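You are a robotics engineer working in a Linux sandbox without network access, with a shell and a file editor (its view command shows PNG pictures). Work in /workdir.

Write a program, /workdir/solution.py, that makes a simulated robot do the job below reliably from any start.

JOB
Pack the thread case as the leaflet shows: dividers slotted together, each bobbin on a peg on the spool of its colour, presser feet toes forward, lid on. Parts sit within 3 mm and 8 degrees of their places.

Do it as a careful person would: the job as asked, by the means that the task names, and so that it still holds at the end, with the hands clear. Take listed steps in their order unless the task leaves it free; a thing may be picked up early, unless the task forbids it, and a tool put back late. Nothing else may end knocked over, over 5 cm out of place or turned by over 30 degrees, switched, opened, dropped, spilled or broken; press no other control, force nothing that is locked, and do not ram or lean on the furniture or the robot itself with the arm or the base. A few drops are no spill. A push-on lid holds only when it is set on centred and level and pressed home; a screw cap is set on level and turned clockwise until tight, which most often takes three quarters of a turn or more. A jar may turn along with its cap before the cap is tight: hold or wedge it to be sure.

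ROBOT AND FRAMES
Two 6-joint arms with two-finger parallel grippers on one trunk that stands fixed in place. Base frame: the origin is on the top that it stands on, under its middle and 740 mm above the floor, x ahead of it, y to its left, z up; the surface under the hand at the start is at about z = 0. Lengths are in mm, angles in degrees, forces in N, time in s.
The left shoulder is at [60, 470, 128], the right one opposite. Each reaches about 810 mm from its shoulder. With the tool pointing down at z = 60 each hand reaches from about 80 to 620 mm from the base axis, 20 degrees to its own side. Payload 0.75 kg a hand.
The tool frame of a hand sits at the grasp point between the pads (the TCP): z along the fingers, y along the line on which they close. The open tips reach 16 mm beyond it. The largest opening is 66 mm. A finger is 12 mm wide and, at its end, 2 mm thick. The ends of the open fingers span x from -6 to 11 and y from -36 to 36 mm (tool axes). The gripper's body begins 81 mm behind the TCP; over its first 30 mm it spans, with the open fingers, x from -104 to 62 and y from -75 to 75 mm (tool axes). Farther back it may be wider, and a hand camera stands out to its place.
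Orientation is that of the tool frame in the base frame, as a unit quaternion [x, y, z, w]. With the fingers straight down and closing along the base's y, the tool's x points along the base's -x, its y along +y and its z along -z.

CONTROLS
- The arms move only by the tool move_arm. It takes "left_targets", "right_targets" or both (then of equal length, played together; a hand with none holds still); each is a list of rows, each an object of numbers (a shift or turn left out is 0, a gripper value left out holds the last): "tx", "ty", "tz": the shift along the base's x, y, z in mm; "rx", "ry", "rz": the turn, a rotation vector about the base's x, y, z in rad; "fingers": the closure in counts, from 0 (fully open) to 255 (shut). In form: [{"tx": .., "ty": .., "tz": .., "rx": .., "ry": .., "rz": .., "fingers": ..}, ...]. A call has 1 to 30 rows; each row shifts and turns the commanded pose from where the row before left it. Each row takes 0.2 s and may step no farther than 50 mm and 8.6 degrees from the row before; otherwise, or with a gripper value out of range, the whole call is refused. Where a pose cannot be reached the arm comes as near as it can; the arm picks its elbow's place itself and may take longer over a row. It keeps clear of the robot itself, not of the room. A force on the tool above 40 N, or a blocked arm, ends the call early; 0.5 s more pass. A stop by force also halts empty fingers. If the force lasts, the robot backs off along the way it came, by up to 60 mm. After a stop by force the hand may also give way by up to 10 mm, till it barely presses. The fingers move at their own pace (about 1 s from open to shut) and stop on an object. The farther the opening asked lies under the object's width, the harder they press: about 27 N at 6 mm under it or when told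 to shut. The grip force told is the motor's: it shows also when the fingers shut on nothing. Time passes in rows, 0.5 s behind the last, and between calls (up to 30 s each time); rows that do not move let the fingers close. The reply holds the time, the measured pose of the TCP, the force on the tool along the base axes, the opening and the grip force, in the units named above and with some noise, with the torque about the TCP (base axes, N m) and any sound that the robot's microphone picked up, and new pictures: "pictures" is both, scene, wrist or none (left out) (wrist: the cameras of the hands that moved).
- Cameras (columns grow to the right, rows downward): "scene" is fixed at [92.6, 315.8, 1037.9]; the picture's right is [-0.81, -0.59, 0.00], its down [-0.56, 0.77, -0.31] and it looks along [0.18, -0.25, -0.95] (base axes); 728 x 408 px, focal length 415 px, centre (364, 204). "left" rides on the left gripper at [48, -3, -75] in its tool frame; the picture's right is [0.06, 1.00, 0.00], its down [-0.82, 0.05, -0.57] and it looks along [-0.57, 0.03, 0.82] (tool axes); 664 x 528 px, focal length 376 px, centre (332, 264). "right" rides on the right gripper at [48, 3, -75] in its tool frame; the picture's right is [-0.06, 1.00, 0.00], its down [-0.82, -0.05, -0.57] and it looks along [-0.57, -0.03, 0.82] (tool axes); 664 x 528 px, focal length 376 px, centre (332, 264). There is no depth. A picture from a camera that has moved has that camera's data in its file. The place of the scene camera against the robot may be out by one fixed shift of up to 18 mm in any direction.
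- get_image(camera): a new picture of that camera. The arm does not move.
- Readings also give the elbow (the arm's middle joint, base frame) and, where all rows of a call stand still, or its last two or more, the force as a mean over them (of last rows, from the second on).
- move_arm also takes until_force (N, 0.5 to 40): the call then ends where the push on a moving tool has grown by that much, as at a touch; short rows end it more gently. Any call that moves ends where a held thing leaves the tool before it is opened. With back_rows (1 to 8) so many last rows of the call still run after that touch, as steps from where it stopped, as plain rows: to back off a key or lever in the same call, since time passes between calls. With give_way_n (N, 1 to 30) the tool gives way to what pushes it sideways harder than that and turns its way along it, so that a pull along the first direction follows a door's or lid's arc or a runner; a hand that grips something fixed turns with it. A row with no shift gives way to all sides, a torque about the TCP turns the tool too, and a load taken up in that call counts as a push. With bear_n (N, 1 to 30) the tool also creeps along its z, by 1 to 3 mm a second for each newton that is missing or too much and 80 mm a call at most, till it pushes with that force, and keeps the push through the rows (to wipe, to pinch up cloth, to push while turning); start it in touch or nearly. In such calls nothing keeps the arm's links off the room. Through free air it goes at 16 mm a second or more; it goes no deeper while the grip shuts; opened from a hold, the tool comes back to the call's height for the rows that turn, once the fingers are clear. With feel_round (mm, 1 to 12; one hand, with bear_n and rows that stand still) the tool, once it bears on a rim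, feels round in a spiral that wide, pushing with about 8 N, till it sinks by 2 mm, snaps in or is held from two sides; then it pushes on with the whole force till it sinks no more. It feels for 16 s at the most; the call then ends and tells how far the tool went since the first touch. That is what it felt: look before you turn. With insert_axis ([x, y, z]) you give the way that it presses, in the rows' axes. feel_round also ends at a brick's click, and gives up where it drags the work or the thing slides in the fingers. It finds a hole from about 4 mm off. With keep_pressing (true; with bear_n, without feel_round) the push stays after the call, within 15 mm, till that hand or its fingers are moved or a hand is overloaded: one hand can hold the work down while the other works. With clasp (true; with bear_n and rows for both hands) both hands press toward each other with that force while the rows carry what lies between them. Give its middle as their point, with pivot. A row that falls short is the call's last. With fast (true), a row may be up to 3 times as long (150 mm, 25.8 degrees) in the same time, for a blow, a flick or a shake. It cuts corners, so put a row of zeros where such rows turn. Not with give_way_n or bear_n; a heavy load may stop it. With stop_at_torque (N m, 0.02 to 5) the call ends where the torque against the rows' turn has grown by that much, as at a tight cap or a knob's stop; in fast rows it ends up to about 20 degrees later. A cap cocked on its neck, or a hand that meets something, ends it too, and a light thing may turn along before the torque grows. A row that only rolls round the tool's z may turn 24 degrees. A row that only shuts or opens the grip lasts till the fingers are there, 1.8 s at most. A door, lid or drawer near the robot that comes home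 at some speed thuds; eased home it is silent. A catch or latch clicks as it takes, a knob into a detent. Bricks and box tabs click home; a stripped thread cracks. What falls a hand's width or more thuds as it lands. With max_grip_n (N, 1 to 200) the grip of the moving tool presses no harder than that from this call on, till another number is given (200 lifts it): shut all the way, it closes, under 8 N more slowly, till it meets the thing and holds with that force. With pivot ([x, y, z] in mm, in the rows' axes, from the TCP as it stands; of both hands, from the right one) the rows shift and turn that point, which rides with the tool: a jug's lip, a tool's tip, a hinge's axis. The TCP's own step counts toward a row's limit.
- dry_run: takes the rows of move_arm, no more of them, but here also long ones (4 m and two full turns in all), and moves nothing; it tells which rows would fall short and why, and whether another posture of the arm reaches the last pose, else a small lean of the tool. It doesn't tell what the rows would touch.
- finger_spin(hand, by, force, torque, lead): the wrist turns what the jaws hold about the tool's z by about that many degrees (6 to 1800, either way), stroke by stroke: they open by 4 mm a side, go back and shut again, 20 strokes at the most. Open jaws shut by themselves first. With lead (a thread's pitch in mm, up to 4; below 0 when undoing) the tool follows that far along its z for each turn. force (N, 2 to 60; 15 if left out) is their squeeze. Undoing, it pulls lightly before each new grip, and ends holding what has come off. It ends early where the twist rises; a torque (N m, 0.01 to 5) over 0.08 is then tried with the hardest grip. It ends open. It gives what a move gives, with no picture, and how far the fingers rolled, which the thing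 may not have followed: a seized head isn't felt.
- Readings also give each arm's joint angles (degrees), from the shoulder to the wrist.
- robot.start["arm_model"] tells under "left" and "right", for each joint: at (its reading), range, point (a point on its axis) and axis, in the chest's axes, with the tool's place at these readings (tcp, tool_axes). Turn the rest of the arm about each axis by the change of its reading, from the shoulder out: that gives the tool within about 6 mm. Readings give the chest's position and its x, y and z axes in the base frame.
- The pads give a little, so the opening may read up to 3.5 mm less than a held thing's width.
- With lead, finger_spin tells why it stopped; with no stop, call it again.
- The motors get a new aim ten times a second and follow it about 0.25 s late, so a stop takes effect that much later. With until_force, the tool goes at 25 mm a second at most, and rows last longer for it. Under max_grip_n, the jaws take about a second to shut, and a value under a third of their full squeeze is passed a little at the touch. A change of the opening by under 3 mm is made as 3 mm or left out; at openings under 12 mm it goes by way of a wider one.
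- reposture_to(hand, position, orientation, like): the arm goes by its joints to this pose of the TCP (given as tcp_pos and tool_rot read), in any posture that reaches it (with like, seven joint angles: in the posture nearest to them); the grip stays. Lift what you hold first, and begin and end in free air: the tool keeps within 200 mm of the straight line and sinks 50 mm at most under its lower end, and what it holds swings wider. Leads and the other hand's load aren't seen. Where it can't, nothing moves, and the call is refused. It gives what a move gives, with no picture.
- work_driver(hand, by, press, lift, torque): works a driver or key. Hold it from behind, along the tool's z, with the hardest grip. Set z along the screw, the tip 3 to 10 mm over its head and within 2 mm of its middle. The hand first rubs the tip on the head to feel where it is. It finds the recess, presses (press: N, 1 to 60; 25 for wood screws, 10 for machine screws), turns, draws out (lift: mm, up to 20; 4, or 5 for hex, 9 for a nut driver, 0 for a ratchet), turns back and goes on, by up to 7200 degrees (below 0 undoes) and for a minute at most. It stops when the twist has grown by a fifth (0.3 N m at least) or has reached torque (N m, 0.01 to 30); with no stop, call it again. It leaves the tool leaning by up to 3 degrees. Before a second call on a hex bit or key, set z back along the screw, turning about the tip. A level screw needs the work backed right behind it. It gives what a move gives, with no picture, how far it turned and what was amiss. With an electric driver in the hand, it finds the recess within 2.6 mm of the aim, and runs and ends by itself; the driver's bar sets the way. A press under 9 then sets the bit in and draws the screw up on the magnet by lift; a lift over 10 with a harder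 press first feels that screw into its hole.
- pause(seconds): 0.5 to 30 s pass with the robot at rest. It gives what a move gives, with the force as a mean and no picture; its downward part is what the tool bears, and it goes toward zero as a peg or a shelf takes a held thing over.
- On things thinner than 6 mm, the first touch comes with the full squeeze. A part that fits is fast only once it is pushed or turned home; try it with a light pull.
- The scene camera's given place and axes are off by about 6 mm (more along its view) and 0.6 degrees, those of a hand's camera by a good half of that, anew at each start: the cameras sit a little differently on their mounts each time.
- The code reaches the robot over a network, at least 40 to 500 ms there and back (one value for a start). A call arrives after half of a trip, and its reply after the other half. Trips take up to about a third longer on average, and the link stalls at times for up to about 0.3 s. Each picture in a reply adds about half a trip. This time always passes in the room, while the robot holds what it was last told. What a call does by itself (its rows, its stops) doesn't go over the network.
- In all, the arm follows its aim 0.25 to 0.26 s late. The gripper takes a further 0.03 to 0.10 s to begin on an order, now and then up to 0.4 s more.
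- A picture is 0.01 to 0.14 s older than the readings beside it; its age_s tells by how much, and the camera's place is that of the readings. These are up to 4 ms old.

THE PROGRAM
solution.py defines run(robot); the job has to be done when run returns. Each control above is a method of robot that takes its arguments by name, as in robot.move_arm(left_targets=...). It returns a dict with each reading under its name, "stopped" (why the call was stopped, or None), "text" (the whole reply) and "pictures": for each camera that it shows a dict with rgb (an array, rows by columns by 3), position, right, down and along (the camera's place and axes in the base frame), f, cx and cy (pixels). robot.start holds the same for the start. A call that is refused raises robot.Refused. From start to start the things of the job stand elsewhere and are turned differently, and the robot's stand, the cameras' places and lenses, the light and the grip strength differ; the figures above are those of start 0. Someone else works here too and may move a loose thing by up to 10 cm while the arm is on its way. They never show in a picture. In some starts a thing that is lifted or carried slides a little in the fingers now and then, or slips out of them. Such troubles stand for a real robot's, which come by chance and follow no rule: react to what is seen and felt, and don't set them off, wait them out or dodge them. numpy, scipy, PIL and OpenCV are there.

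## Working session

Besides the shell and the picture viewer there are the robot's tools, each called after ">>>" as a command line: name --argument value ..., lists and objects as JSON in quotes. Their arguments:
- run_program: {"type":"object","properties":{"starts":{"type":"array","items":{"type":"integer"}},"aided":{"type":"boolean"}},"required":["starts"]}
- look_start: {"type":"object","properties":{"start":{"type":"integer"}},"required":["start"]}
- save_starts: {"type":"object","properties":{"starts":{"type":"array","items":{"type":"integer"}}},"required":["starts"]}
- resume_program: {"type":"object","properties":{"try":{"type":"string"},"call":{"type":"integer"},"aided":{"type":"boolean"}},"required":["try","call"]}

Start 0 reads:
clock: 0.0
left_tcp_pos: [329.7, 127.4, 209.7]
left_tool_rot: [0.002, 1.0, 0.01, -0.007]
left_ft_force: [-0.9, -0.4, -0.1]
left_wrist_torque: [-0.03, 0.02, 0.01]
left_finger_gap: 65.9
left_gripper_force: 0.0
left_joint angles: [51.8, 16.2, 0.0, 71.9, 0.0, 93.3, 51.5]
left_elbow: [147.3, 358.9, 400.2]
right_tcp_pos: [337.9, -94.8, 209.1]
right_tool_rot: [-0.004, 1.0, -0.01, -0.008]
right_ft_force: [-1.2, 0.2, -0.8]
right_wrist_torque: [0.03, -0.04, 0.03]
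right_finger_gap: 65.9
right_gripper_force: 0.0
right_joint angles: [53.5, 23.3, 0.0, 61.2, 0.1, 97.0, 52.9]
right_elbow: [163.0, -331.1, 380.0]
chest position: [0.2, 0.1, 127.9]
chest axes: [[1.0, -0.0002, 0.0], [0.0002, 1.0, 0.0], [0.0, 0.0, 1.0]]
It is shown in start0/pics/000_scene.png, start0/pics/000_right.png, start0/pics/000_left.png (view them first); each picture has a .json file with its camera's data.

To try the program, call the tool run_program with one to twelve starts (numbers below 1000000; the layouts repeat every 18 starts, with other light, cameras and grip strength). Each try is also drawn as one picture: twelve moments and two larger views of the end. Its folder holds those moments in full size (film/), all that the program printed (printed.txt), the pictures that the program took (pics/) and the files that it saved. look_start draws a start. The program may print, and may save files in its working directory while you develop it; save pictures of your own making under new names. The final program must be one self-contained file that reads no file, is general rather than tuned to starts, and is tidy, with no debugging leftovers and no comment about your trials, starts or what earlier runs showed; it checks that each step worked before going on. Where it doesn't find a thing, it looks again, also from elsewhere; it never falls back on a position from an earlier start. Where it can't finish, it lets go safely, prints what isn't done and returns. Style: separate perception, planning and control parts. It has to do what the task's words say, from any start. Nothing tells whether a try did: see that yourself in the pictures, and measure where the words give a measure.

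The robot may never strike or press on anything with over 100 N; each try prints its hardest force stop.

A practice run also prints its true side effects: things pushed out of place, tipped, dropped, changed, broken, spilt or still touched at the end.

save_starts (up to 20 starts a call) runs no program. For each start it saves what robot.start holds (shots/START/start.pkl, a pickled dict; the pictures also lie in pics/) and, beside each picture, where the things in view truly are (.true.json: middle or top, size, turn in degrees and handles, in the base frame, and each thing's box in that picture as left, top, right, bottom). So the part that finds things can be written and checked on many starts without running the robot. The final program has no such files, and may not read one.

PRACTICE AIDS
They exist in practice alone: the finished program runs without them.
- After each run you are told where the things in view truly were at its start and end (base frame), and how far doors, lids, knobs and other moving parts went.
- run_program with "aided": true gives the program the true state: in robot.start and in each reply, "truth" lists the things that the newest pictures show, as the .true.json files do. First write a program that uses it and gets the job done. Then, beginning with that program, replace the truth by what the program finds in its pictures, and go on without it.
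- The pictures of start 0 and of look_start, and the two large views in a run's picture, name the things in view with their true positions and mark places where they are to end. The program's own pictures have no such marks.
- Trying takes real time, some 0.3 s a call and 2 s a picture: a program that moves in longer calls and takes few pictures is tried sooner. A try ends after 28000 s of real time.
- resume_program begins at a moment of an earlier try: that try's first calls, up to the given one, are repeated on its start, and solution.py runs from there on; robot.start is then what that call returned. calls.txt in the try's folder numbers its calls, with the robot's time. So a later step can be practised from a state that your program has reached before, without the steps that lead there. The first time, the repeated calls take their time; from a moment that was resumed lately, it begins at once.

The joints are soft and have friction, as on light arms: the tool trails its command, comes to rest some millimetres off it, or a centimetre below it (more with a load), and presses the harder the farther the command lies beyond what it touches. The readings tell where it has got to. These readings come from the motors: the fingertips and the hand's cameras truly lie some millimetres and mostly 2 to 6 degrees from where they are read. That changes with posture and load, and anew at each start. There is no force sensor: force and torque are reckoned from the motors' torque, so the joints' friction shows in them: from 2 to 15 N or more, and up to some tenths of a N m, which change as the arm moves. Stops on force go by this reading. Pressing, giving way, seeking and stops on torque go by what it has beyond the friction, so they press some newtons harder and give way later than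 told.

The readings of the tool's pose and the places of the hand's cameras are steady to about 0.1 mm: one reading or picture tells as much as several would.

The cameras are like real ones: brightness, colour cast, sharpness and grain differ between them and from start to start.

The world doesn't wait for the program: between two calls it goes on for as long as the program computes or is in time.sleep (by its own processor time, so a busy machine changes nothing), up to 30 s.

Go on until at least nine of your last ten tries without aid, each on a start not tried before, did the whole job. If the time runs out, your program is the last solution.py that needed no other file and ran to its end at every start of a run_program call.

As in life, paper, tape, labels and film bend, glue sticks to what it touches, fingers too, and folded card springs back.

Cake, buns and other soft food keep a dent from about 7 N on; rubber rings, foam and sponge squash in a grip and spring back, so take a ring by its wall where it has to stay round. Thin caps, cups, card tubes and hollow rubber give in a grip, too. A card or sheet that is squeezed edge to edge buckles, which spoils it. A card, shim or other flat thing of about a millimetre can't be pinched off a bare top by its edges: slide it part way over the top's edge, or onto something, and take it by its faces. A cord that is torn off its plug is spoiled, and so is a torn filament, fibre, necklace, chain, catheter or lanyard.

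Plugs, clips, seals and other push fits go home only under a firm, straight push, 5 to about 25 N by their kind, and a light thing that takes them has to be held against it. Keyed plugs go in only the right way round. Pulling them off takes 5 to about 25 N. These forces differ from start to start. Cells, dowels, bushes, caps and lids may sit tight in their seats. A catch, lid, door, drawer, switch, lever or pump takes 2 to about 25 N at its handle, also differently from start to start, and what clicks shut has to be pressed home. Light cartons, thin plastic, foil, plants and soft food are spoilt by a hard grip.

```bash
cd /workdir; ls -laR . | head -50; cat start0/pics/*.json; nproc; free -g; python3 -V
```

```text
.:
total 16
drwxr-xr-x  4 agent agent 4096 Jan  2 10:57 .
drwxr-xr-x 22 root  root  4096 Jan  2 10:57 ..
drwxr-xr-x  2 agent agent 4096 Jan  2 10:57 pics
drwxr-xr-x  3 agent agent 4096 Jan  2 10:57 start0

./pics:
total 8
drwxr-xr-x 2 agent agent 4096 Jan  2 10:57 .
drwxr-xr-x 4 agent agent 4096 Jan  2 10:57 ..

./start0:
total 12
drwxr-xr-x 3 agent agent 4096 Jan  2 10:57 .
drwxr-xr-x 4 agent agent 4096 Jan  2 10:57 ..
drwxr-xr-x 2 agent agent 4096 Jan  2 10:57 pics

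./start0/pics:
total 1336
drwxr-xr-x 2 agent agent   4096 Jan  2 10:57 .
drwxr-xr-x 3 agent agent   4096 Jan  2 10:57 ..
-rw-r--r-- 1 agent agent    194 Jan  1  1970 000_left.json
-rw-r--r-- 1 agent agent 466064 Jan  1  1970 000_left.png
-rw-r--r-- 1 agent agent    197 Jan  1  1970 000_right.json
-rw-r--r-- 1 agent agent 444572 Jan  1  1970 000_right.png
-rw-r--r-- 1 agent agent    196 Jan  1  1970 000_scene.json
-rw-r--r-- 1 agent agent 430820 Jan  1  1970 000_scene.png
{"position": [283.0, 122.5, 284.1], "right": [-0.056, 0.9983, 0.0189], "down": [0.8241, 0.0355, 0.5654], "along": [0.5637, 0.0472, -0.8247], "f": 376.4, "cx": 332.0, "cy": 264.0, "age_s": 0.039}{"position": [291.2, -92.1, 282.9], "right": [0.0499, 0.9985, -0.0205], "down": [0.8251, -0.0296, 0.5642], "along": [0.5628, -0.0451, -0.8253], "f": 376.4, "cx": 332.0, "cy": 264.0, "age_s": 0.035}{"position": [92.6, 315.8, 1037.9], "right": [-0.8093, -0.5873, 0.0], "down": [-0.5575, 0.7682, -0.3148], "along": [0.1849, -0.2547, -0.9492], "f": 415.3, "cx": 364.0, "cy": 204.0, "age_s": 0.122}2
               total        used        free      shared  buff/cache   available
Mem:               3           0           3           0           0           3
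Swap:              0           0           0
Python 3.13.15
```

View /workdir/start0/pics/000_scene.png

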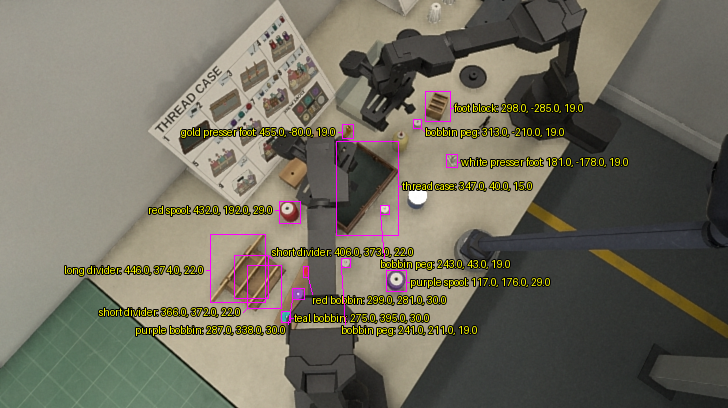

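View /workdir/start0/pics/000_right.png

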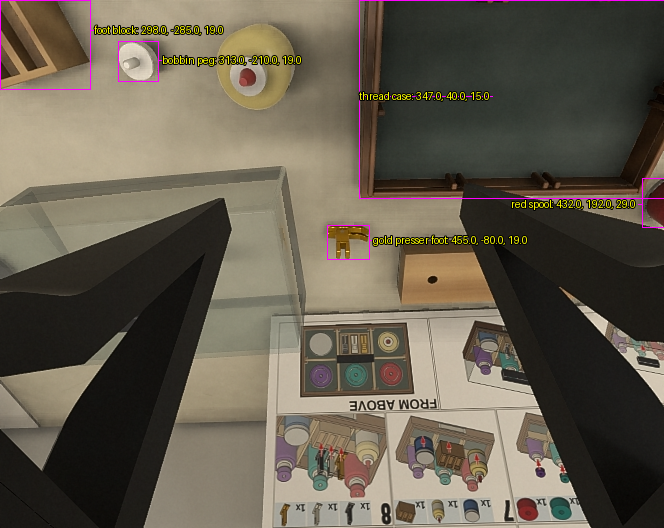

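View /workdir/start0/pics/000_left.png

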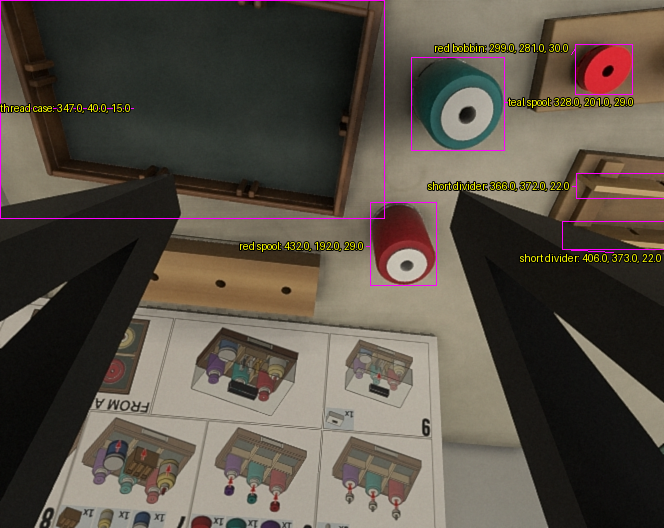

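>>> save_starts --starts '[0,1,2,3,4,5,6,7,8,9,10,11,12,13,14,15,16,17]'

```text
shots/0: start.pkl, pics/000_scene.true.json, pics/000_right.true.json, pics/000_left.true.json
shots/1: start.pkl, pics/000_scene.true.json, pics/000_right.true.json, pics/000_left.true.json
shots/2: start.pkl, pics/000_scene.true.json, pics/000_right.true.json, pics/000_left.true.json
shots/3: start.pkl, pics/000_scene.true.json, pics/000_right.true.json, pics/000_left.true.json
shots/4: start.pkl, pics/000_scene.true.json, pics/000_right.true.json, pics/000_left.true.json
shots/5: start.pkl, pics/000_scene.true.json, pics/000_right.true.json, pics/000_left.true.json
shots/6: start.pkl, pics/000_scene.true.json, pics/000_right.true.json, pics/000_left.true.json
shots/7: start.pkl, pics/000_scene.true.json, pics/000_right.true.json, pics/000_left.true.json
shots/8: start.pkl, pics/000_scene.true.json, pics/000_right.true.json, pics/000_left.true.json
shots/9: start.pkl, pics/000_scene.true.json, pics/000_right.true.json, pics/000_left.true.json
shots/10: start.pkl, pics/000_scene.true.json, pics/000_right.true.json, pics/000_left.true.json
shots/11: start.pkl, pics/000_scene.true.json, pics/000_right.true.json, pics/000_left.true.json
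shots/12: start.pkl, pics/000_scene.true.json, pics/000_right.true.json, pics/000_left.true.json
shots/13: start.pkl, pics/000_scene.true.json, pics/000_right.true.json, pics/000_left.true.json
shots/14: start.pkl, pics/000_scene.true.json, pics/000_right.true.json, pics/000_left.true.json
shots/15: start.pkl, pics/000_scene.true.json, pics/000_right.true.json, pics/000_left.true.json
shots/16: start.pkl, pics/000_scene.true.json, pics/000_right.true.json, pics/000_left.true.json
shots/17: start.pkl, pics/000_scene.true.json, pics/000_right.true.json, pics/000_left.true.json
```

>>> look_start --start 1

```text
clock: 0.0
left_tcp_pos: [359.3, 213.5, 211.4]
left_tool_rot: [0.003, 1.0, 0.008, -0.009]
left_ft_force: [-0.6, 0.0, -0.3]
left_wrist_torque: [-0.03, 0.04, -0.01]
left_finger_gap: 66.0
left_gripper_force: 0.0
left_joint angles: [40.6, 7.6, 0.0, 83.7, 0.0, 90.1, 40.3]
left_elbow: [134.9, 405.9, 417.9]
right_tcp_pos: [277.1, -74.2, 252.4]
right_tool_rot: [-0.004, 1.0, -0.011, -0.006]
right_ft_force: [1.0, 0.2, -0.4]
right_wrist_torque: [0.02, 0.02, -0.01]
right_finger_gap: 66.0
right_gripper_force: 0.0
right_joint angles: [61.2, 21.2, 0.0, 56.2, 0.1, 104.1, 60.7]
right_elbow: [138.9, -326.2, 385.9]
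chest position: [0.0, 0.1, 128.1]
chest axes: [[1.0, -0.0002, 0.0], [0.0002, 1.0, 0.0], [0.0, 0.0, 1.0]]
pictures: runs/002_start1/pics/000_scene.png, runs/002_start1/pics/000_right.png, runs/002_start1/pics/000_left.png
```

```bash
cd /workdir; ls -R shots/0 runs; for f in shots/0/pics/*.true.json; do echo $f; cat $f; echo; done; python3 -c "
import pickle
s=pickle.load(open('shots/0/start.pkl','rb'))
for k,v in s.items():
    if k=='pictures':
        for c,p in v.items(): print(c,{kk:(vv if kk!='rgb' else vv.shape) for kk,vv in p.items()})
    else: print(k,repr(v))
"; pip list 2>/dev/null
```

```text
runs:
002_start1

runs/002_start1:
pics

runs/002_start1/pics:
000_left.json
000_left.png
000_right.json
000_right.png
000_scene.json
000_scene.png

shots/0:
pics
start.pkl

shots/0/pics:
000_left.json
000_left.png
000_left.true.json
000_right.json
000_right.png
000_right.true.json
000_scene.json
000_scene.png
000_scene.true.json
shots/0/pics/000_left.true.json
{"time_s": 0.0, "things": [{"name": "thread case", "centre": [347.0, 40.0, 15.0], "size": [215.0, 138.0, 30.0], "yaw": -92.0, "tilt": 0, "foot_top_z": [0.0, 30.0], "box": [0, 0, 384, 218]}, {"name": "long divider", "centre": [446.0, 374.0, 22.0], "size": [197.0, 4.0, 24.0], "yaw": -88.0, "tilt": 0, "foot_top_z": [10.0, 34.0]}, {"name": "short divider", "centre": [366.0, 372.0, 22.0], "size": [119.0, 4.0, 24.0], "yaw": -88.0, "tilt": 0, "foot_top_z": [10.0, 34.0], "box": [576, 173, 664, 198]}, {"name": "short divider", "centre": [406.0, 373.0, 22.0], "size": [119.0, 4.0, 24.0], "yaw": -88.0, "tilt": 0, "foot_top_z": [10.0, 34.0], "box": [562, 221, 664, 249]}, {"name": "red spool", "centre": [432.0, 192.0, 29.0], "size": [44.0, 42.0, 58.0], "yaw": 88.0, "tilt": 0, "foot_top_z": [0.0, 58.0], "box": [370, 202, 436,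 285]}, {"name": "bobbin peg", "centre": [243.0, 43.0, 19.0], "size": [21.0, 21.0, 38.0], "yaw": -1.0, "tilt": 0, "foot_top_z": [0.0, 38.0]}, {"name": "red bobbin", "centre": [299.0, 281.0, 30.0], "size": [25.0, 24.0, 11.0], "yaw": -78.0, "tilt": 0, "foot_top_z": [24.0, 35.0], "box": [575, 44, 632, 94]}, {"name": "teal spool", "centre": [328.0, 201.0, 29.0], "size": [44.0, 42.0, 58.0], "yaw": -170.0, "tilt": 0, "foot_top_z": [0.0, 58.0], "box": [411, 57, 504, 150]}, {"name": "bobbin peg", "centre": [313.0, -210.0, 19.0], "size": [21.0, 21.0, 38.0], "yaw": 67.0, "tilt": 0, "foot_top_z": [0.0, 38.0]}, {"name": "teal bobbin", "centre": [275.0, 395.0, 30.0], "size": [25.0, 24.0, 11.0], "yaw": -78.0, "tilt": 0, "foot_top_z": [24.0, 35.0]}, {"name": "purple spool", "centre": [117.0, 176.0, 29.0], "size": [44.0, 42.0, 58.0], "yaw": -143.0, "tilt": 0, "foot_top_z": [0.0, 58.0]}, {"name": "bobbin peg", "centre": [241.0, 211.0, 19.0], "size": [21.0, 21.0, 38.0], "yaw": -79.0, "tilt": 0, "foot_top_z": [0.0, 38.0]}, {"name": "purple bobbin", "centre": [287.0, 338.0, 30.0], "size": [25.0, 24.0, 11.0], "yaw": -78.0, "tilt": 0, "foot_top_z": [24.0, 35.0]}, {"name": "foot block", "centre": [298.0, -285.0, 19.0], "size": [59.0, 46.0, 38.0], "yaw": -78.0, "tilt": 0, "foot_top_z": [0.0, 38.0]}, {"name": "gold presser foot", "centre": [455.0, -80.0, 19.0], "size": [12.0, 36.0, 38.0], "yaw": 175.0, "tilt": 0, "foot_top_z": [0.0, 38.0]}, {"name": "white presser foot", "centre": [181.0, -178.0, 19.0], "size": [12.0, 36.0, 38.0], "yaw": 65.0, "tilt": 0, "foot_top_z": [0.0, 38.0]}]}
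shots/0/pics/000_right.true.json
{"time_s": 0.0, "things": [{"name": "thread case", "centre": [347.0, 40.0, 15.0], "size": [215.0, 138.0, 30.0], "yaw": -92.0, "tilt": 0, "foot_top_z": [0.0, 30.0], "box": [359, 0, 664, 198]}, {"name": "long divider", "centre": [446.0, 374.0, 22.0], "size": [197.0, 4.0, 24.0], "yaw": -88.0, "tilt": 0, "foot_top_z": [10.0, 34.0]}, {"name": "short divider", "centre": [366.0, 372.0, 22.0], "size": [119.0, 4.0, 24.0], "yaw": -88.0, "tilt": 0, "foot_top_z": [10.0, 34.0]}, {"name": "short divider", "centre": [406.0, 373.0, 22.0], "size": [119.0, 4.0, 24.0], "yaw": -88.0, "tilt": 0, "foot_top_z": [10.0, 34.0]}, {"name": "red spool", "centre": [432.0, 192.0, 29.0], "size": [44.0, 42.0, 58.0], "yaw": 88.0, "tilt": 0, "foot_top_z": [0.0, 58.0], "box": [642, 178, 664, 227]}, {"name": "bobbin peg", "centre": [243.0, 43.0, 19.0], "size": [21.0, 21.0, 38.0], "yaw": -1.0, "tilt": 0, "foot_top_z": [0.0, 38.0]}, {"name": "red bobbin", "centre": [299.0, 281.0, 30.0], "size": [25.0, 24.0, 11.0], "yaw": -78.0, "tilt": 0, "foot_top_z": [24.0, 35.0]}, {"name": "teal spool", "centre": [328.0, 201.0, 29.0], "size": [44.0, 42.0, 58.0], "yaw": -170.0, "tilt": 0, "foot_top_z": [0.0, 58.0]}, {"name": "bobbin peg", "centre": [313.0, -210.0, 19.0], "size": [21.0, 21.0, 38.0], "yaw": 67.0, "tilt": 0, "foot_top_z": [0.0, 38.0], "box": [118, 41, 158, 81]}, {"name": "teal bobbin", "centre": [275.0, 395.0, 30.0], "size": [25.0, 24.0, 11.0], "yaw": -78.0, "tilt": 0, "foot_top_z": [24.0, 35.0]}, {"name": "purple spool", "centre": [117.0, 176.0, 29.0], "size": [44.0, 42.0, 58.0], "yaw": -143.0, "tilt": 0, "foot_top_z": [0.0, 58.0]}, {"name": "bobbin peg", "centre": [241.0, 211.0, 19.0], "size": [21.0, 21.0, 38.0], "yaw": -79.0, "tilt": 0, "foot_top_z": [0.0, 38.0]}, {"name": "purple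 bobbin", "centre": [287.0, 338.0, 30.0], "size": [25.0, 24.0, 11.0], "yaw": -78.0, "tilt": 0, "foot_top_z": [24.0, 35.0]}, {"name": "foot block", "centre": [298.0, -285.0, 19.0], "size": [59.0, 46.0, 38.0], "yaw": -78.0, "tilt": 0, "foot_top_z": [0.0, 38.0], "box": [0, 0, 90, 89]}, {"name": "gold presser foot", "centre": [455.0, -80.0, 19.0], "size": [12.0, 36.0, 38.0], "yaw": 175.0, "tilt": 0, "foot_top_z": [0.0, 38.0], "box": [327, 225, 369, 259]}, {"name": "white presser foot", "centre": [181.0, -178.0, 19.0], "size": [12.0, 36.0, 38.0], "yaw": 65.0, "tilt": 0, "foot_top_z": [0.0, 38.0]}]}
shots/0/pics/000_scene.true.json
{"time_s": 0.0, "things": [{"name": "thread case", "centre": [347.0, 40.0, 15.0], "size": [215.0, 138.0, 30.0], "yaw": -92.0, "tilt": 0, "foot_top_z": [0.0, 30.0], "box": [336, 141, 398, 235]}, {"name": "long divider", "centre": [446.0, 374.0, 22.0], "size": [197.0, 4.0, 24.0], "yaw": -88.0, "tilt": 0, "foot_top_z": [10.0, 34.0], "box": [210, 234, 265, 302]}, {"name": "short divider", "centre": [366.0, 372.0, 22.0], "size": [119.0, 4.0, 24.0], "yaw": -88.0, "tilt": 0, "foot_top_z": [10.0, 34.0], "box": [247, 265, 281, 308]}, {"name": "short divider", "centre": [406.0, 373.0, 22.0], "size": [119.0, 4.0, 24.0], "yaw": -88.0, "tilt": 0, "foot_top_z": [10.0, 34.0], "box": [234, 255, 268, 298]}, {"name": "red spool", "centre": [432.0, 192.0, 29.0], "size": [44.0, 42.0, 58.0], "yaw": 88.0, "tilt": 0, "foot_top_z": [0.0, 58.0], "box": [279, 201, 300, 223]}, {"name": "bobbin peg", "centre": [243.0, 43.0, 19.0], "size": [21.0, 21.0, 38.0], "yaw": -1.0, "tilt": 0, "foot_top_z": [0.0, 38.0], "box": [380, 205, 389, 214]}, {"name": "red bobbin", "centre": [299.0, 281.0, 30.0], "size": [25.0, 24.0, 11.0], "yaw": -78.0, "tilt": 0, "foot_top_z": [24.0, 35.0], "box":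 [303, 266, 308, 277]}, {"name": "teal spool", "centre": [328.0, 201.0, 29.0], "size": [44.0, 42.0, 58.0], "yaw": -170.0, "tilt": 0, "foot_top_z": [0.0, 58.0]}, {"name": "bobbin peg", "centre": [313.0, -210.0, 19.0], "size": [21.0, 21.0, 38.0], "yaw": 67.0, "tilt": 0, "foot_top_z": [0.0, 38.0], "box": [413, 119, 421, 128]}, {"name": "teal bobbin", "centre": [275.0, 395.0, 30.0], "size": [25.0, 24.0, 11.0], "yaw": -78.0, "tilt": 0, "foot_top_z": [24.0, 35.0], "box": [281, 311, 290, 322]}, {"name": "purple spool", "centre": [117.0, 176.0, 29.0], "size": [44.0, 42.0, 58.0], "yaw": -143.0, "tilt": 0, "foot_top_z": [0.0, 58.0], "box": [386, 270, 406, 291]}, {"name": "bobbin peg", "centre": [241.0, 211.0, 19.0], "size": [21.0, 21.0, 38.0], "yaw": -79.0, "tilt": 0, "foot_top_z": [0.0, 38.0], "box": [341, 258, 350, 267]}, {"name": "purple bobbin", "centre": [287.0, 338.0, 30.0], "size": [25.0, 24.0, 11.0], "yaw": -78.0, "tilt": 0, "foot_top_z": [24.0, 35.0], "box": [292, 288, 304, 299]}, {"name": "foot block", "centre": [298.0, -285.0, 19.0], "size": [59.0, 46.0, 38.0], "yaw": -78.0, "tilt": 0, "foot_top_z": [0.0, 38.0], "box": [425, 91, 450, 121]}, {"name": "gold presser foot", "centre": [455.0, -80.0, 19.0], "size": [12.0, 36.0, 38.0], "yaw": 175.0, "tilt": 0, "foot_top_z": [0.0, 38.0], "box": [342, 124, 353, 138]}, {"name": "white presser foot", "centre": [181.0, -178.0, 19.0], "size": [12.0, 36.0, 38.0], "yaw": 65.0, "tilt": 0, "foot_top_z": [0.0, 38.0], "box": [446, 154, 457, 167]}]}
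stopped None
text 'clock: 0.0\nleft_tcp_pos: [329.7, 127.4, 209.7]\nleft_tool_rot: [0.002, 1.0, 0.01, -0.007]\nleft_ft_force: [-0.9, -0.4, -0.1]\nleft_wrist_torque: [-0.03, 0.02, 0.01]\nleft_finger_gap: 65.9\nleft_gripper_force: 0.0\nleft_joint angles: [51.8, 16.2, 0.0, 71.9, 0.0, 93.3, 51.5]\nleft_elbow: [147.3, 358.9, 400.2]\nright_tcp_pos: [337.9, -94.8, 209.1]\nright_tool_rot: [-0.004, 1.0, -0.01, -0.008]\nright_ft_force: [-1.2, 0.2, -0.8]\nright_wrist_torque: [0.03, -0.04, 0.03]\nright_finger_gap: 65.9\nright_gripper_force: 0.0\nright_joint angles: [53.5, 23.3, 0.0, 61.2, 0.1, 97.0, 52.9]\nright_elbow: [163.0, -331.1, 380.0]\nchest position: [0.2, 0.1, 127.9]\nchest axes: [[1.0, -0.0002, 0.0], [0.0002, 1.0, 0.0], [0.0, 0.0, 1.0]]'
clock 0.0
left_tcp_pos [329.7, 127.4, 209.7]
left_tool_rot [0.002, 1.0, 0.01, -0.007]
left_ft_force [-0.9, -0.4, -0.1]
left_wrist_torque [-0.03, 0.02, 0.01]
left_finger_gap 65.9
left_gripper_force 0.0
left_joint angles [51.8, 16.2, 0.0, 71.9, 0.0, 93.3, 51.5]
left_elbow [147.3, 358.9, 400.2]
right_tcp_pos [337.9, -94.8, 209.1]
right_tool_rot [-0.004, 1.0, -0.01, -0.008]
right_ft_force [-1.2, 0.2, -0.8]
right_wrist_torque [0.03, -0.04, 0.03]
right_finger_gap 65.9
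right_gripper_force 0.0
right_joint angles [53.5, 23.3, 0.0, 61.2, 0.1, 97.0, 52.9]
right_elbow [163.0, -331.1, 380.0]
chest position [0.2, 0.1, 127.9]
chest axes [[1.0, -0.0002, 0.0], [0.0002, 1.0, 0.0], [0.0, 0.0, 1.0]]
scene {'position': array([  92.6,  315.8, 1037.9]), 'right': array([-0.8093, -0.5873,  0.    ]), 'down': array([-0.5575,  0.7682, -0.3148]), 'along': array([ 0.1849, -0.2547, -0.9492]), 'f': 415.3, 'cx': 364.0, 'cy': 204.0, 'age_s': 0.122, 'rgb': (408, 728, 3)}
right {'position': array([291.2, -92.1, 282.9]), 'right': array([ 0.0499,  0.9985, -0.0205]), 'down': array([ 0.8251, -0.0296,  0.5642]), 'along': array([ 0.5628, -0.0451, -0.8253]), 'f': 376.4, 'cx': 332.0, 'cy': 264.0, 'age_s': 0.035, 'rgb': (528, 664, 3)}
left {'position': array([283. , 122.5, 284.1]), 'right': array([-0.056 ,  0.9983,  0.0189]), 'down': array([0.8241, 0.0355, 0.5654]), 'along': array([ 0.5637,  0.0472, -0.8247]), 'f': 376.4, 'cx': 332.0, 'cy': 264.0, 'age_s': 0.039, 'rgb': (528, 664, 3)}
arm_model {'left': {'at': [51.82, 16.18, 0.0, 71.94, 0.02, 93.27, 51.54], 'range': [[-175.0, 175.0], [-104.0, 70.0], [0.0, 0.0], [2.0, 178.0], [-175.0, 175.0], [-105.0, 126.0], [-175.0, 175.0]], 'point': [[60.0, 470.0, -48.0], [60.0, 470.0, 0.0], [60.0, 470.0, 0.0], [147.0, 359.3, 271.6], [270.6, 202.2, 278.2], [332.4, 123.7, 281.4], [330.8, 125.6, 176.7]], 'axis': [[0.0, 0.0, -1.0], [0.786, 0.6182, 0.0], [0.0, 0.0, 0.0], [0.786, 0.6182, 0.0], [-0.6178, 0.7856, -0.0329], [0.786, 0.6182, -0.0003], [0.0151, -0.0188, 0.9997]], 'slides': [False, False, False, False, False, False, False], 'tcp': [329.4, 127.4, 81.8], 'tool_axes': [[-0.9999, 0.0039, 0.0144], [0.0042, 0.9998, 0.0187], [-0.0144, 0.0188, -0.9997]]}, 'right': {'at': [53.46, 23.3, 0.0, 61.19, 0.1, 96.95, 52.89], 'range': [[-175.0, 175.0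], [-104.0, 70.0], [0.0, 0.0], [2.0, 178.0], [-175.0, 175.0], [-105.0, 126.0], [-175.0, 175.0]], 'point': [[60.0, -470.0, -48.0], [60.0, -470.0, 0.0], [60.0, -470.0, 0.0], [163.2, -330.7, 252.0], [281.7, -170.7, 271.2], [341.0, -90.8, 280.8], [339.3, -92.8, 176.1]], 'axis': [[0.0, 0.0, 1.0], [-0.8035, 0.5954, 0.0], [0.0, 0.0, 0.0], [-0.8035, 0.5954, 0.0], [0.5926, 0.7998, 0.0959], [-0.8036, 0.5952, 0.0017], [-0.0164, -0.0193, -0.9997]], 'slides': [False, False, False, False, False, False, False], 'tcp': [337.8, -94.6, 81.1], 'tool_axes': [[-0.9998, -0.0093, 0.0158], [-0.0096, 0.9998, -0.0191], [-0.0156, -0.0193, -0.9997]]}}
```

View /workdir/runs/002_start1/pics/000_scene.png

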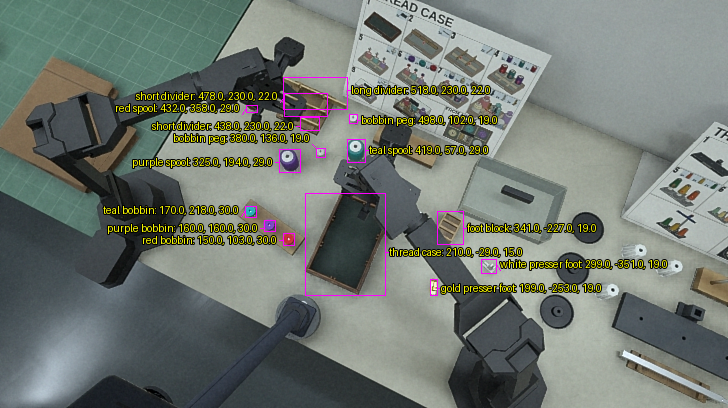

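```bash
cd /workdir; mkdir -p v; python3 -c "
import json,pickle,numpy as np
from PIL import Image, ImageDraw
for s in range(18):
    t=json.load(open(f'shots/{s}/pics/000_scene.true.json'))
    st=pickle.load(open(f'shots/{s}/start.pkl','rb'))
    print('---',s,len(t['things']),st['pictures']['scene']['position'],st['pictures']['scene']['f'],st['pictures']['left']['f'],st['left_tcp_pos'],st['right_tcp_pos'], st['arm_model']['left']['point'][1])
    for o in t['things']:
        print('   ',o['name'],o['centre'],o['size'],o['yaw'],{k:v for k,v in o.items() if k not in('name','centre','size','yaw','box','tilt','foot_top_z')})
for g in range(3):
    im=Image.new('RGB',(728*2,408*3))
    for i in range(6):
        s=g*6+i
        st=pickle.load(open(f'shots/{s}/start.pkl','rb'))
        p=Image.fromarray(st['pictures']['scene']['rgb'])
        ImageDraw.Draw(p).text((5,5),str(s),fill=(255,0,0))
        im.paste(p,((i%2)*728,(i//2)*408))
    im.save(f'v/scenes{g}.png')
" | head -150
```

```text
--- 0 16 [  92.6  315.8 1037.9] 415.3 376.4 [329.7, 127.4, 209.7] [337.9, -94.8, 209.1] [60.0, 470.0, 0.0]
    thread case [347.0, 40.0, 15.0] [215.0, 138.0, 30.0] -92.0 {}
    long divider [446.0, 374.0, 22.0] [197.0, 4.0, 24.0] -88.0 {}
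    short divider [366.0, 372.0, 22.0] [119.0, 4.0, 24.0] -88.0 {}
    short divider [406.0, 373.0, 22.0] [119.0, 4.0, 24.0] -88.0 {}
    red spool [432.0, 192.0, 29.0] [44.0, 42.0, 58.0] 88.0 {}
    bobbin peg [243.0, 43.0, 19.0] [21.0, 21.0, 38.0] -1.0 {}
    red bobbin [299.0, 281.0, 30.0] [25.0, 24.0, 11.0] -78.0 {}
    teal spool [328.0, 201.0, 29.0] [44.0, 42.0, 58.0] -170.0 {}
    bobbin peg [313.0, -210.0, 19.0] [21.0, 21.0, 38.0] 67.0 {}
    teal bobbin [275.0, 395.0, 30.0] [25.0, 24.0, 11.0] -78.0 {}
    purple spool [117.0, 176.0, 29.0] [44.0, 42.0, 58.0] -143.0 {}
    bobbin peg [241.0, 211.0, 19.0] [21.0, 21.0, 38.0] -79.0 {}
    purple bobbin [287.0, 338.0, 30.0] [25.0, 24.0, 11.0] -78.0 {}
    foot block [298.0, -285.0, 19.0] [59.0, 46.0, 38.0] -78.0 {}
    gold presser foot [455.0, -80.0, 19.0] [12.0, 36.0, 38.0] 175.0 {}
    white presser foot [181.0, -178.0, 19.0] [12.0, 36.0, 38.0] 65.0 {}
--- 1 16 [  73.2 -143.5 1118.8] 464.2 376.4 [359.3, 213.5, 211.4] [277.1, -74.2, 252.4] [60.0, 470.0, 0.0]
    thread case [210.0, -29.0, 15.0] [215.0, 138.0, 30.0] 2.0 {}
    long divider [518.0, 230.0, 22.0] [197.0, 4.0, 24.0] -90.0 {}
    short divider [438.0, 230.0, 22.0] [119.0, 4.0, 24.0] -90.0 {}
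    short divider [478.0, 230.0, 22.0] [119.0, 4.0, 24.0] -90.0 {}
    red spool [432.0, 358.0, 29.0] [44.0, 42.0, 58.0] -46.0 {}
    bobbin peg [380.0, 136.0, 19.0] [21.0, 21.0, 38.0] -13.0 {}
    red bobbin [150.0, 103.0, 30.0] [25.0, 24.0, 11.0] -100.0 {}
    teal spool [419.0, 57.0, 29.0] [44.0, 42.0, 58.0] 124.0 {}
    bobbin peg [275.0, -253.0, 19.0] [21.0, 21.0, 38.0] 5.0 {}
    teal bobbin [170.0, 218.0, 30.0] [25.0, 24.0, 11.0] -100.0 {}
    purple spool [325.0, 194.0, 29.0] [44.0, 42.0, 58.0] 161.0 {}
    bobbin peg [498.0, 102.0, 19.0] [21.0, 21.0, 38.0] -11.0 {}
    purple bobbin [160.0, 160.0, 30.0] [25.0, 24.0, 11.0] -100.0 {}
    foot block [341.0, -227.0, 19.0] [59.0, 46.0, 38.0] 176.0 {}
    gold presser foot [199.0, -253.0, 19.0] [12.0, 36.0, 38.0] 107.0 {}
    white presser foot [299.0, -351.0, 19.0] [12.0, 36.0, 38.0] 162.0 {}
--- 2 16 [  81.7   68.2 1062.2] 508.3 376.4 [341.4, 242.7, 265.7] [346.6, -51.3, 208.3] [60.0, 470.0, 0.0]
    thread case [290.0, -8.0, 15.0] [215.0, 138.0, 30.0] -93.0 {}
    long divider [423.0, 295.0, 22.0] [197.0, 4.0, 24.0] -105.0 {}
    short divider [346.0, 316.0, 22.0] [119.0, 4.0, 24.0] -105.0 {}
    short divider [384.0, 306.0, 22.0] [119.0, 4.0, 24.0] -105.0 {}
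    red spool [359.0, 161.0, 29.0] [44.0, 42.0, 58.0] -87.0 {}
    bobbin peg [434.0, -113.0, 19.0] [21.0, 21.0, 38.0] -127.0 {}
    red bobbin [267.0, 207.0, 30.0] [25.0, 24.0, 11.0] -84.0 {}
    teal spool [220.0, 409.0, 29.0] [44.0, 42.0, 58.0] -134.0 {}
    bobbin peg [404.0, -26.0, 19.0] [21.0, 21.0, 38.0] 154.0 {}
    teal bobbin [254.0, 322.0, 30.0] [25.0, 24.0, 11.0] -84.0 {}
    purple spool [170.0, 101.0, 29.0] [44.0, 42.0, 58.0] 105.0 {}
    bobbin peg [282.0, 143.0, 19.0] [21.0, 21.0, 38.0] -136.0 {}
    purple bobbin [261.0, 264.0, 30.0] [25.0, 24.0, 11.0] -84.0 {}
    foot block [260.0, -347.0, 19.0] [59.0, 46.0, 38.0] 163.0 {}
    gold presser foot [141.0, -230.0, 19.0] [12.0, 36.0, 38.0] 15.0 {}
    white presser foot [349.0, -407.0, 19.0] [12.0, 36.0, 38.0] 180.0 {}
--- 3 16 [ -77.3 -100.8 1071.8] 452.8 376.4 [340.3, 243.0, 250.1] [341.8, -81.7, 209.7] [60.0, 470.0, 0.0]
    thread case [376.0, 26.0, 15.0] [215.0, 138.0, 30.0] 89.0 {}
    long divider [518.0, 330.0, 22.0] [197.0, 4.0, 24.0] -90.0 {}
    short divider [438.0, 330.0, 22.0] [119.0, 4.0, 24.0] -90.0 {}
    short divider [478.0, 330.0, 22.0] [119.0, 4.0, 24.0] -90.0 {}
    red spool [470.0, 450.0, 29.0] [44.0, 42.0, 58.0] 65.0 {}
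    bobbin peg [255.0, 165.0, 19.0] [21.0, 21.0, 38.0] -120.0 {}
    red bobbin [174.0, 191.0, 30.0] [25.0, 24.0, 11.0] -65.0 {}
    teal spool [329.0, 271.0, 29.0] [44.0, 42.0, 58.0] -123.0 {}
    bobbin peg [496.0, 61.0, 29.0] [21.0, 21.0, 38.0] -94.0 {}
    teal bobbin [125.0, 296.0, 30.0] [25.0, 24.0, 11.0] -65.0 {}
    purple spool [369.0, 424.0, 29.0] [44.0, 42.0, 58.0] 79.0 {}
    bobbin peg [506.0, 187.0, 19.0] [21.0, 21.0, 38.0] -152.0 {}
    purple bobbin [149.0, 243.0, 30.0] [25.0, 24.0, 11.0] -65.0 {}
    foot block [44.0, -164.0, 19.0] [59.0, 46.0, 38.0] -165.0 {}
    gold presser foot [253.0, -111.0, 19.0] [12.0, 36.0, 38.0] 173.0 {}
    white presser foot [260.0, 63.0, 19.0] [12.0, 36.0, 38.0] 148.0 {}
--- 4 16 [-110.    86.7 1458.3] 560.5 376.4 [354.9, 303.7, 283.3] [346.3, -51.9, 209.6] [60.0, 470.0, 0.0]
    thread case [240.0, -12.0, 15.0] [215.0, 138.0, 30.0] -8.0 {}
    long divider [446.0, 199.0, 22.0] [197.0, 4.0, 24.0] -97.0 {}
    short divider [366.0, 209.0, 22.0] [119.0, 4.0, 24.0] -97.0 {}
    short divider [406.0, 204.0, 22.0] [119.0, 4.0, 24.0] -97.0 {}
    red spool [191.0, 367.0, 29.0] [44.0, 42.0, 58.0] 121.0 {}
    bobbin peg [344.0, -202.0, 19.0] [21.0, 21.0, 38.0] -120.0 {}
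    red bobbin [257.0, 161.0, 30.0] [25.0, 24.0, 11.0] -101.0 {}
    teal spool [347.0, -141.0, 29.0] [44.0, 42.0, 58.0] 11.0 {}
    bobbin peg [401.0, -4.0, 19.0] [21.0, 21.0, 38.0] 40.0 {}
    teal bobbin [279.0, 274.0, 30.0] [25.0, 24.0, 11.0] -101.0 {}
    purple spool [184.0, 164.0, 29.0] [44.0, 42.0, 58.0] -175.0 {}
    bobbin peg [168.0, -144.0, 19.0] [21.0, 21.0, 38.0] -151.0 {}
    purple bobbin [268.0, 218.0, 30.0] [25.0, 24.0, 11.0] -101.0 {}
    foot block [257.0, -287.0, 19.0] [59.0, 46.0, 38.0] -76.0 {}
    gold presser foot [393.0, -85.0, 19.0] [12.0, 36.0, 38.0] -126.0 {}
    white presser foot [83.0, -169.0, 19.0] [12.0, 36.0, 38.0] -147.0 {}
--- 5 16 [-154.5  232.2 1443.3] 560.5 376.4 [320.4, 270.3, 278.6] [287.2, -6.8, 209.4] [60.0, 470.0, 0.0]
    thread case [343.0, 54.0, 15.0] [215.0, 138.0, 30.0] 89.0 {}
    long divider [447.0, 426.0, 22.0] [197.0, 4.0, 24.0] -78.0 {}
    short divider [368.0, 409.0, 22.0] [119.0, 4.0, 24.0] -78.0 {}
    short divider [408.0, 418.0, 22.0] [119.0, 4.0, 24.0] -78.0 {}
    red spool [138.0, 174.0, 29.0] [44.0, 42.0, 58.0] -67.0 {}
    bobbin peg [447.0, 130.0, 10.0] [21.0, 21.0, 38.0] 50.0 {}
    red bobbin [268.0, 308.0, 30.0] [25.0, 24.0, 11.0] -95.0 {}
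    teal spool [361.0, 218.0, 29.0] [44.0, 42.0, 58.0] -105.0 {}
    bobbin peg [239.0, 50.0, 19.0] [21.0, 21.0, 38.0] -71.0 {}
    teal bobbin [279.0, 424.0, 30.0] [25.0, 24.0, 11.0] -95.0 {}
    purple spool [458.0, 234.0, 29.0] [44.0, 42.0, 58.0] -20.0 {}
    bobbin peg [450.0, -31.0, 19.0] [21.0, 21.0, 38.0] -10.0 {}
    purple bobbin [273.0, 366.0, 30.0] [25.0, 24.0, 11.0] -95.0 {}
    foot block [100.0, -187.0, 19.0] [59.0, 46.0, 38.0] -144.0 {}
    gold presser foot [256.0, -168.0, 19.0] [12.0, 36.0, 38.0] -179.0 {}
    white presser foot [199.0, -185.0, 19.0] [12.0, 36.0, 38.0] 94.0 {}
--- 6 16 [  38.1   59.6 1110.7] 403.6 376.4 [388.2, 259.6, 235.0] [279.1, -72.4, 257.4] [60.0, 470.0, 0.0]
    thread case [330.0, -3.0, 15.0] [215.0, 138.0, 30.0] -89.0 {}
    long divider [484.0, 234.0, 22.0] [197.0, 4.0, 24.0] -103.0 {}
    short divider [406.0, 252.0, 22.0] [119.0, 4.0, 24.0] -103.0 {}
    short divider [445.0, 243.0, 22.0] [119.0, 4.0, 24.0] -103.0 {}
    red spool [634.0, 256.0, 29.0] [44.0, 42.0, 58.0] -45.0 {}
    bobbin peg [521.0, 99.0, 19.0] [21.0, 21.0, 38.0] -124.0 {}
    red bobbin [276.0, 195.0, 30.0] [25.0, 24.0, 11.0] -78.0 {}
    teal spool [45.0, 197.0, 29.0] [44.0, 42.0, 58.0] -89.0 {}
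    bobbin peg [181.0, 38.0, 19.0] [21.0, 21.0, 38.0] -58.0 {}
    teal bobbin [252.0, 309.0, 30.0] [25.0, 24.0, 11.0] -78.0 {}
    purple spool [103.0, 26.0, 29.0] [44.0, 42.0, 58.0] 146.0 {}
    bobbin peg [318.0, -280.0, 19.0] [21.0, 21.0, 38.0] 117.0 {}
    purple bobbin [264.0, 252.0, 30.0] [25.0, 24.0, 11.0] -78.0 {}
    foot block [389.0, -236.0, 19.0] [59.0, 46.0, 38.0] -90.0 {}
    gold presser foot [213.0, -111.0, 19.0] [12.0, 36.0, 38.0] 114.0 {}
    white presser foot [147.0, -48.0, 19.0] [12.0, 36.0, 38.0] -62.0 {}
--- 7 16 [ -62.4  195.  1426.2] 560.5 376.4 [274.9, 224.8, 306.8] [348.4, -46.6, 209.9] [60.0, 470.0, 0.0]
    thread case [302.0, 35.0, 15.0] [215.0, 138.0, 30.0] 180.0 {}
    long divider [471.0, 375.0, 22.0] [197.0, 4.0, 24.0] -94.0 {}
    short divider [391.0, 380.0, 22.0] [119.0, 4.0, 24.0] -94.0 {}
    short divider [431.0, 378.0, 22.0] [119.0, 4.0, 24.0] -94.0 {}
    red spool [395.0, 253.0, 29.0] [44.0, 42.0, 58.0] -85.0 {}
    bobbin peg [489.0, -106.0, 19.0] [21.0, 21.0, 38.0] 76.0 {}
    red bobbin [303.0, 264.0, 30.0] [25.0, 24.0, 11.0] -68.0 {}
    teal spool [297.0, 180.0, 29.0] [44.0, 42.0, 58.0] 42.0 {}
    bobbin peg [633.0, 311.0, 19.0] [21.0, 21.0, 38.0] -44.0 {}
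    teal bobbin [260.0, 372.0, 30.0] [25.0, 24.0, 11.0] -68.0 {}
    purple spool [275.0, 499.0, 29.0] [44.0, 42.0, 58.0] -106.0 {}
    bobbin peg [420.0, 150.0, 19.0] [21.0, 21.0, 38.0] 4.0 {}
    purple bobbin [282.0, 318.0, 30.0] [25.0, 24.0, 11.0] -68.0 {}
    foot block [329.0, -103.0, 19.0] [59.0, 46.0, 38.0] 174.0 {}
    gold presser foot [414.0, -116.0, 19.0] [12.0, 36.0, 38.0] 1.0 {}
    white presser foot [203.0, -180.0, 19.0] [12.0, 36.0, 38.0] -172.0 {}
--- 8 16 [  69.2 -228.7 1007.7] 432.8 376.4 [376.1, 181.3, 210.2] [331.5, -117.0, 209.4] [60.0, 470.0, 0.0]
    thread case [293.0, -7.0, 15.0] [215.0, 138.0, 30.0] -93.0 {}
    long divider [463.0, 302.0, 22.0] [197.0, 4.0, 24.0] -99.0 {}
    short divider [384.0, 314.0, 22.0] [119.0, 4.0, 24.0] -99.0 {}
    short divider [423.0, 308.0, 22.0] [119.0, 4.0, 24.0] -99.0 {}
    red spool [402.0, 166.0, 29.0] [44.0, 42.0, 58.0] 99.0 {}
    bobbin peg [416.0, 73.0, 29.0] [21.0, 21.0, 38.0] -85.0 {}
    red bobbin [230.0, 203.0, 30.0] [25.0, 24.0, 11.0] -108.0 {}
    teal spool [150.0, -72.0, 29.0] [44.0, 42.0, 58.0] -88.0 {}
    bobbin peg [398.0, -100.0, 19.0] [21.0, 21.0, 38.0] 28.0 {}
    teal bobbin [266.0, 313.0, 30.0] [25.0, 24.0, 11.0] -108.0 {}
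    purple spool [271.0, 390.0, 29.0] [44.0, 42.0, 58.0] 109.0 {}
    bobbin peg [132.0, 5.0, 19.0] [21.0, 21.0, 38.0] -84.0 {}
    purple bobbin [248.0, 258.0, 30.0] [25.0, 24.0, 11.0] -108.0 {}Exception ignored on flushing sys.stdout:
BrokenPipeError: [Errno 32] Broken pipe
```

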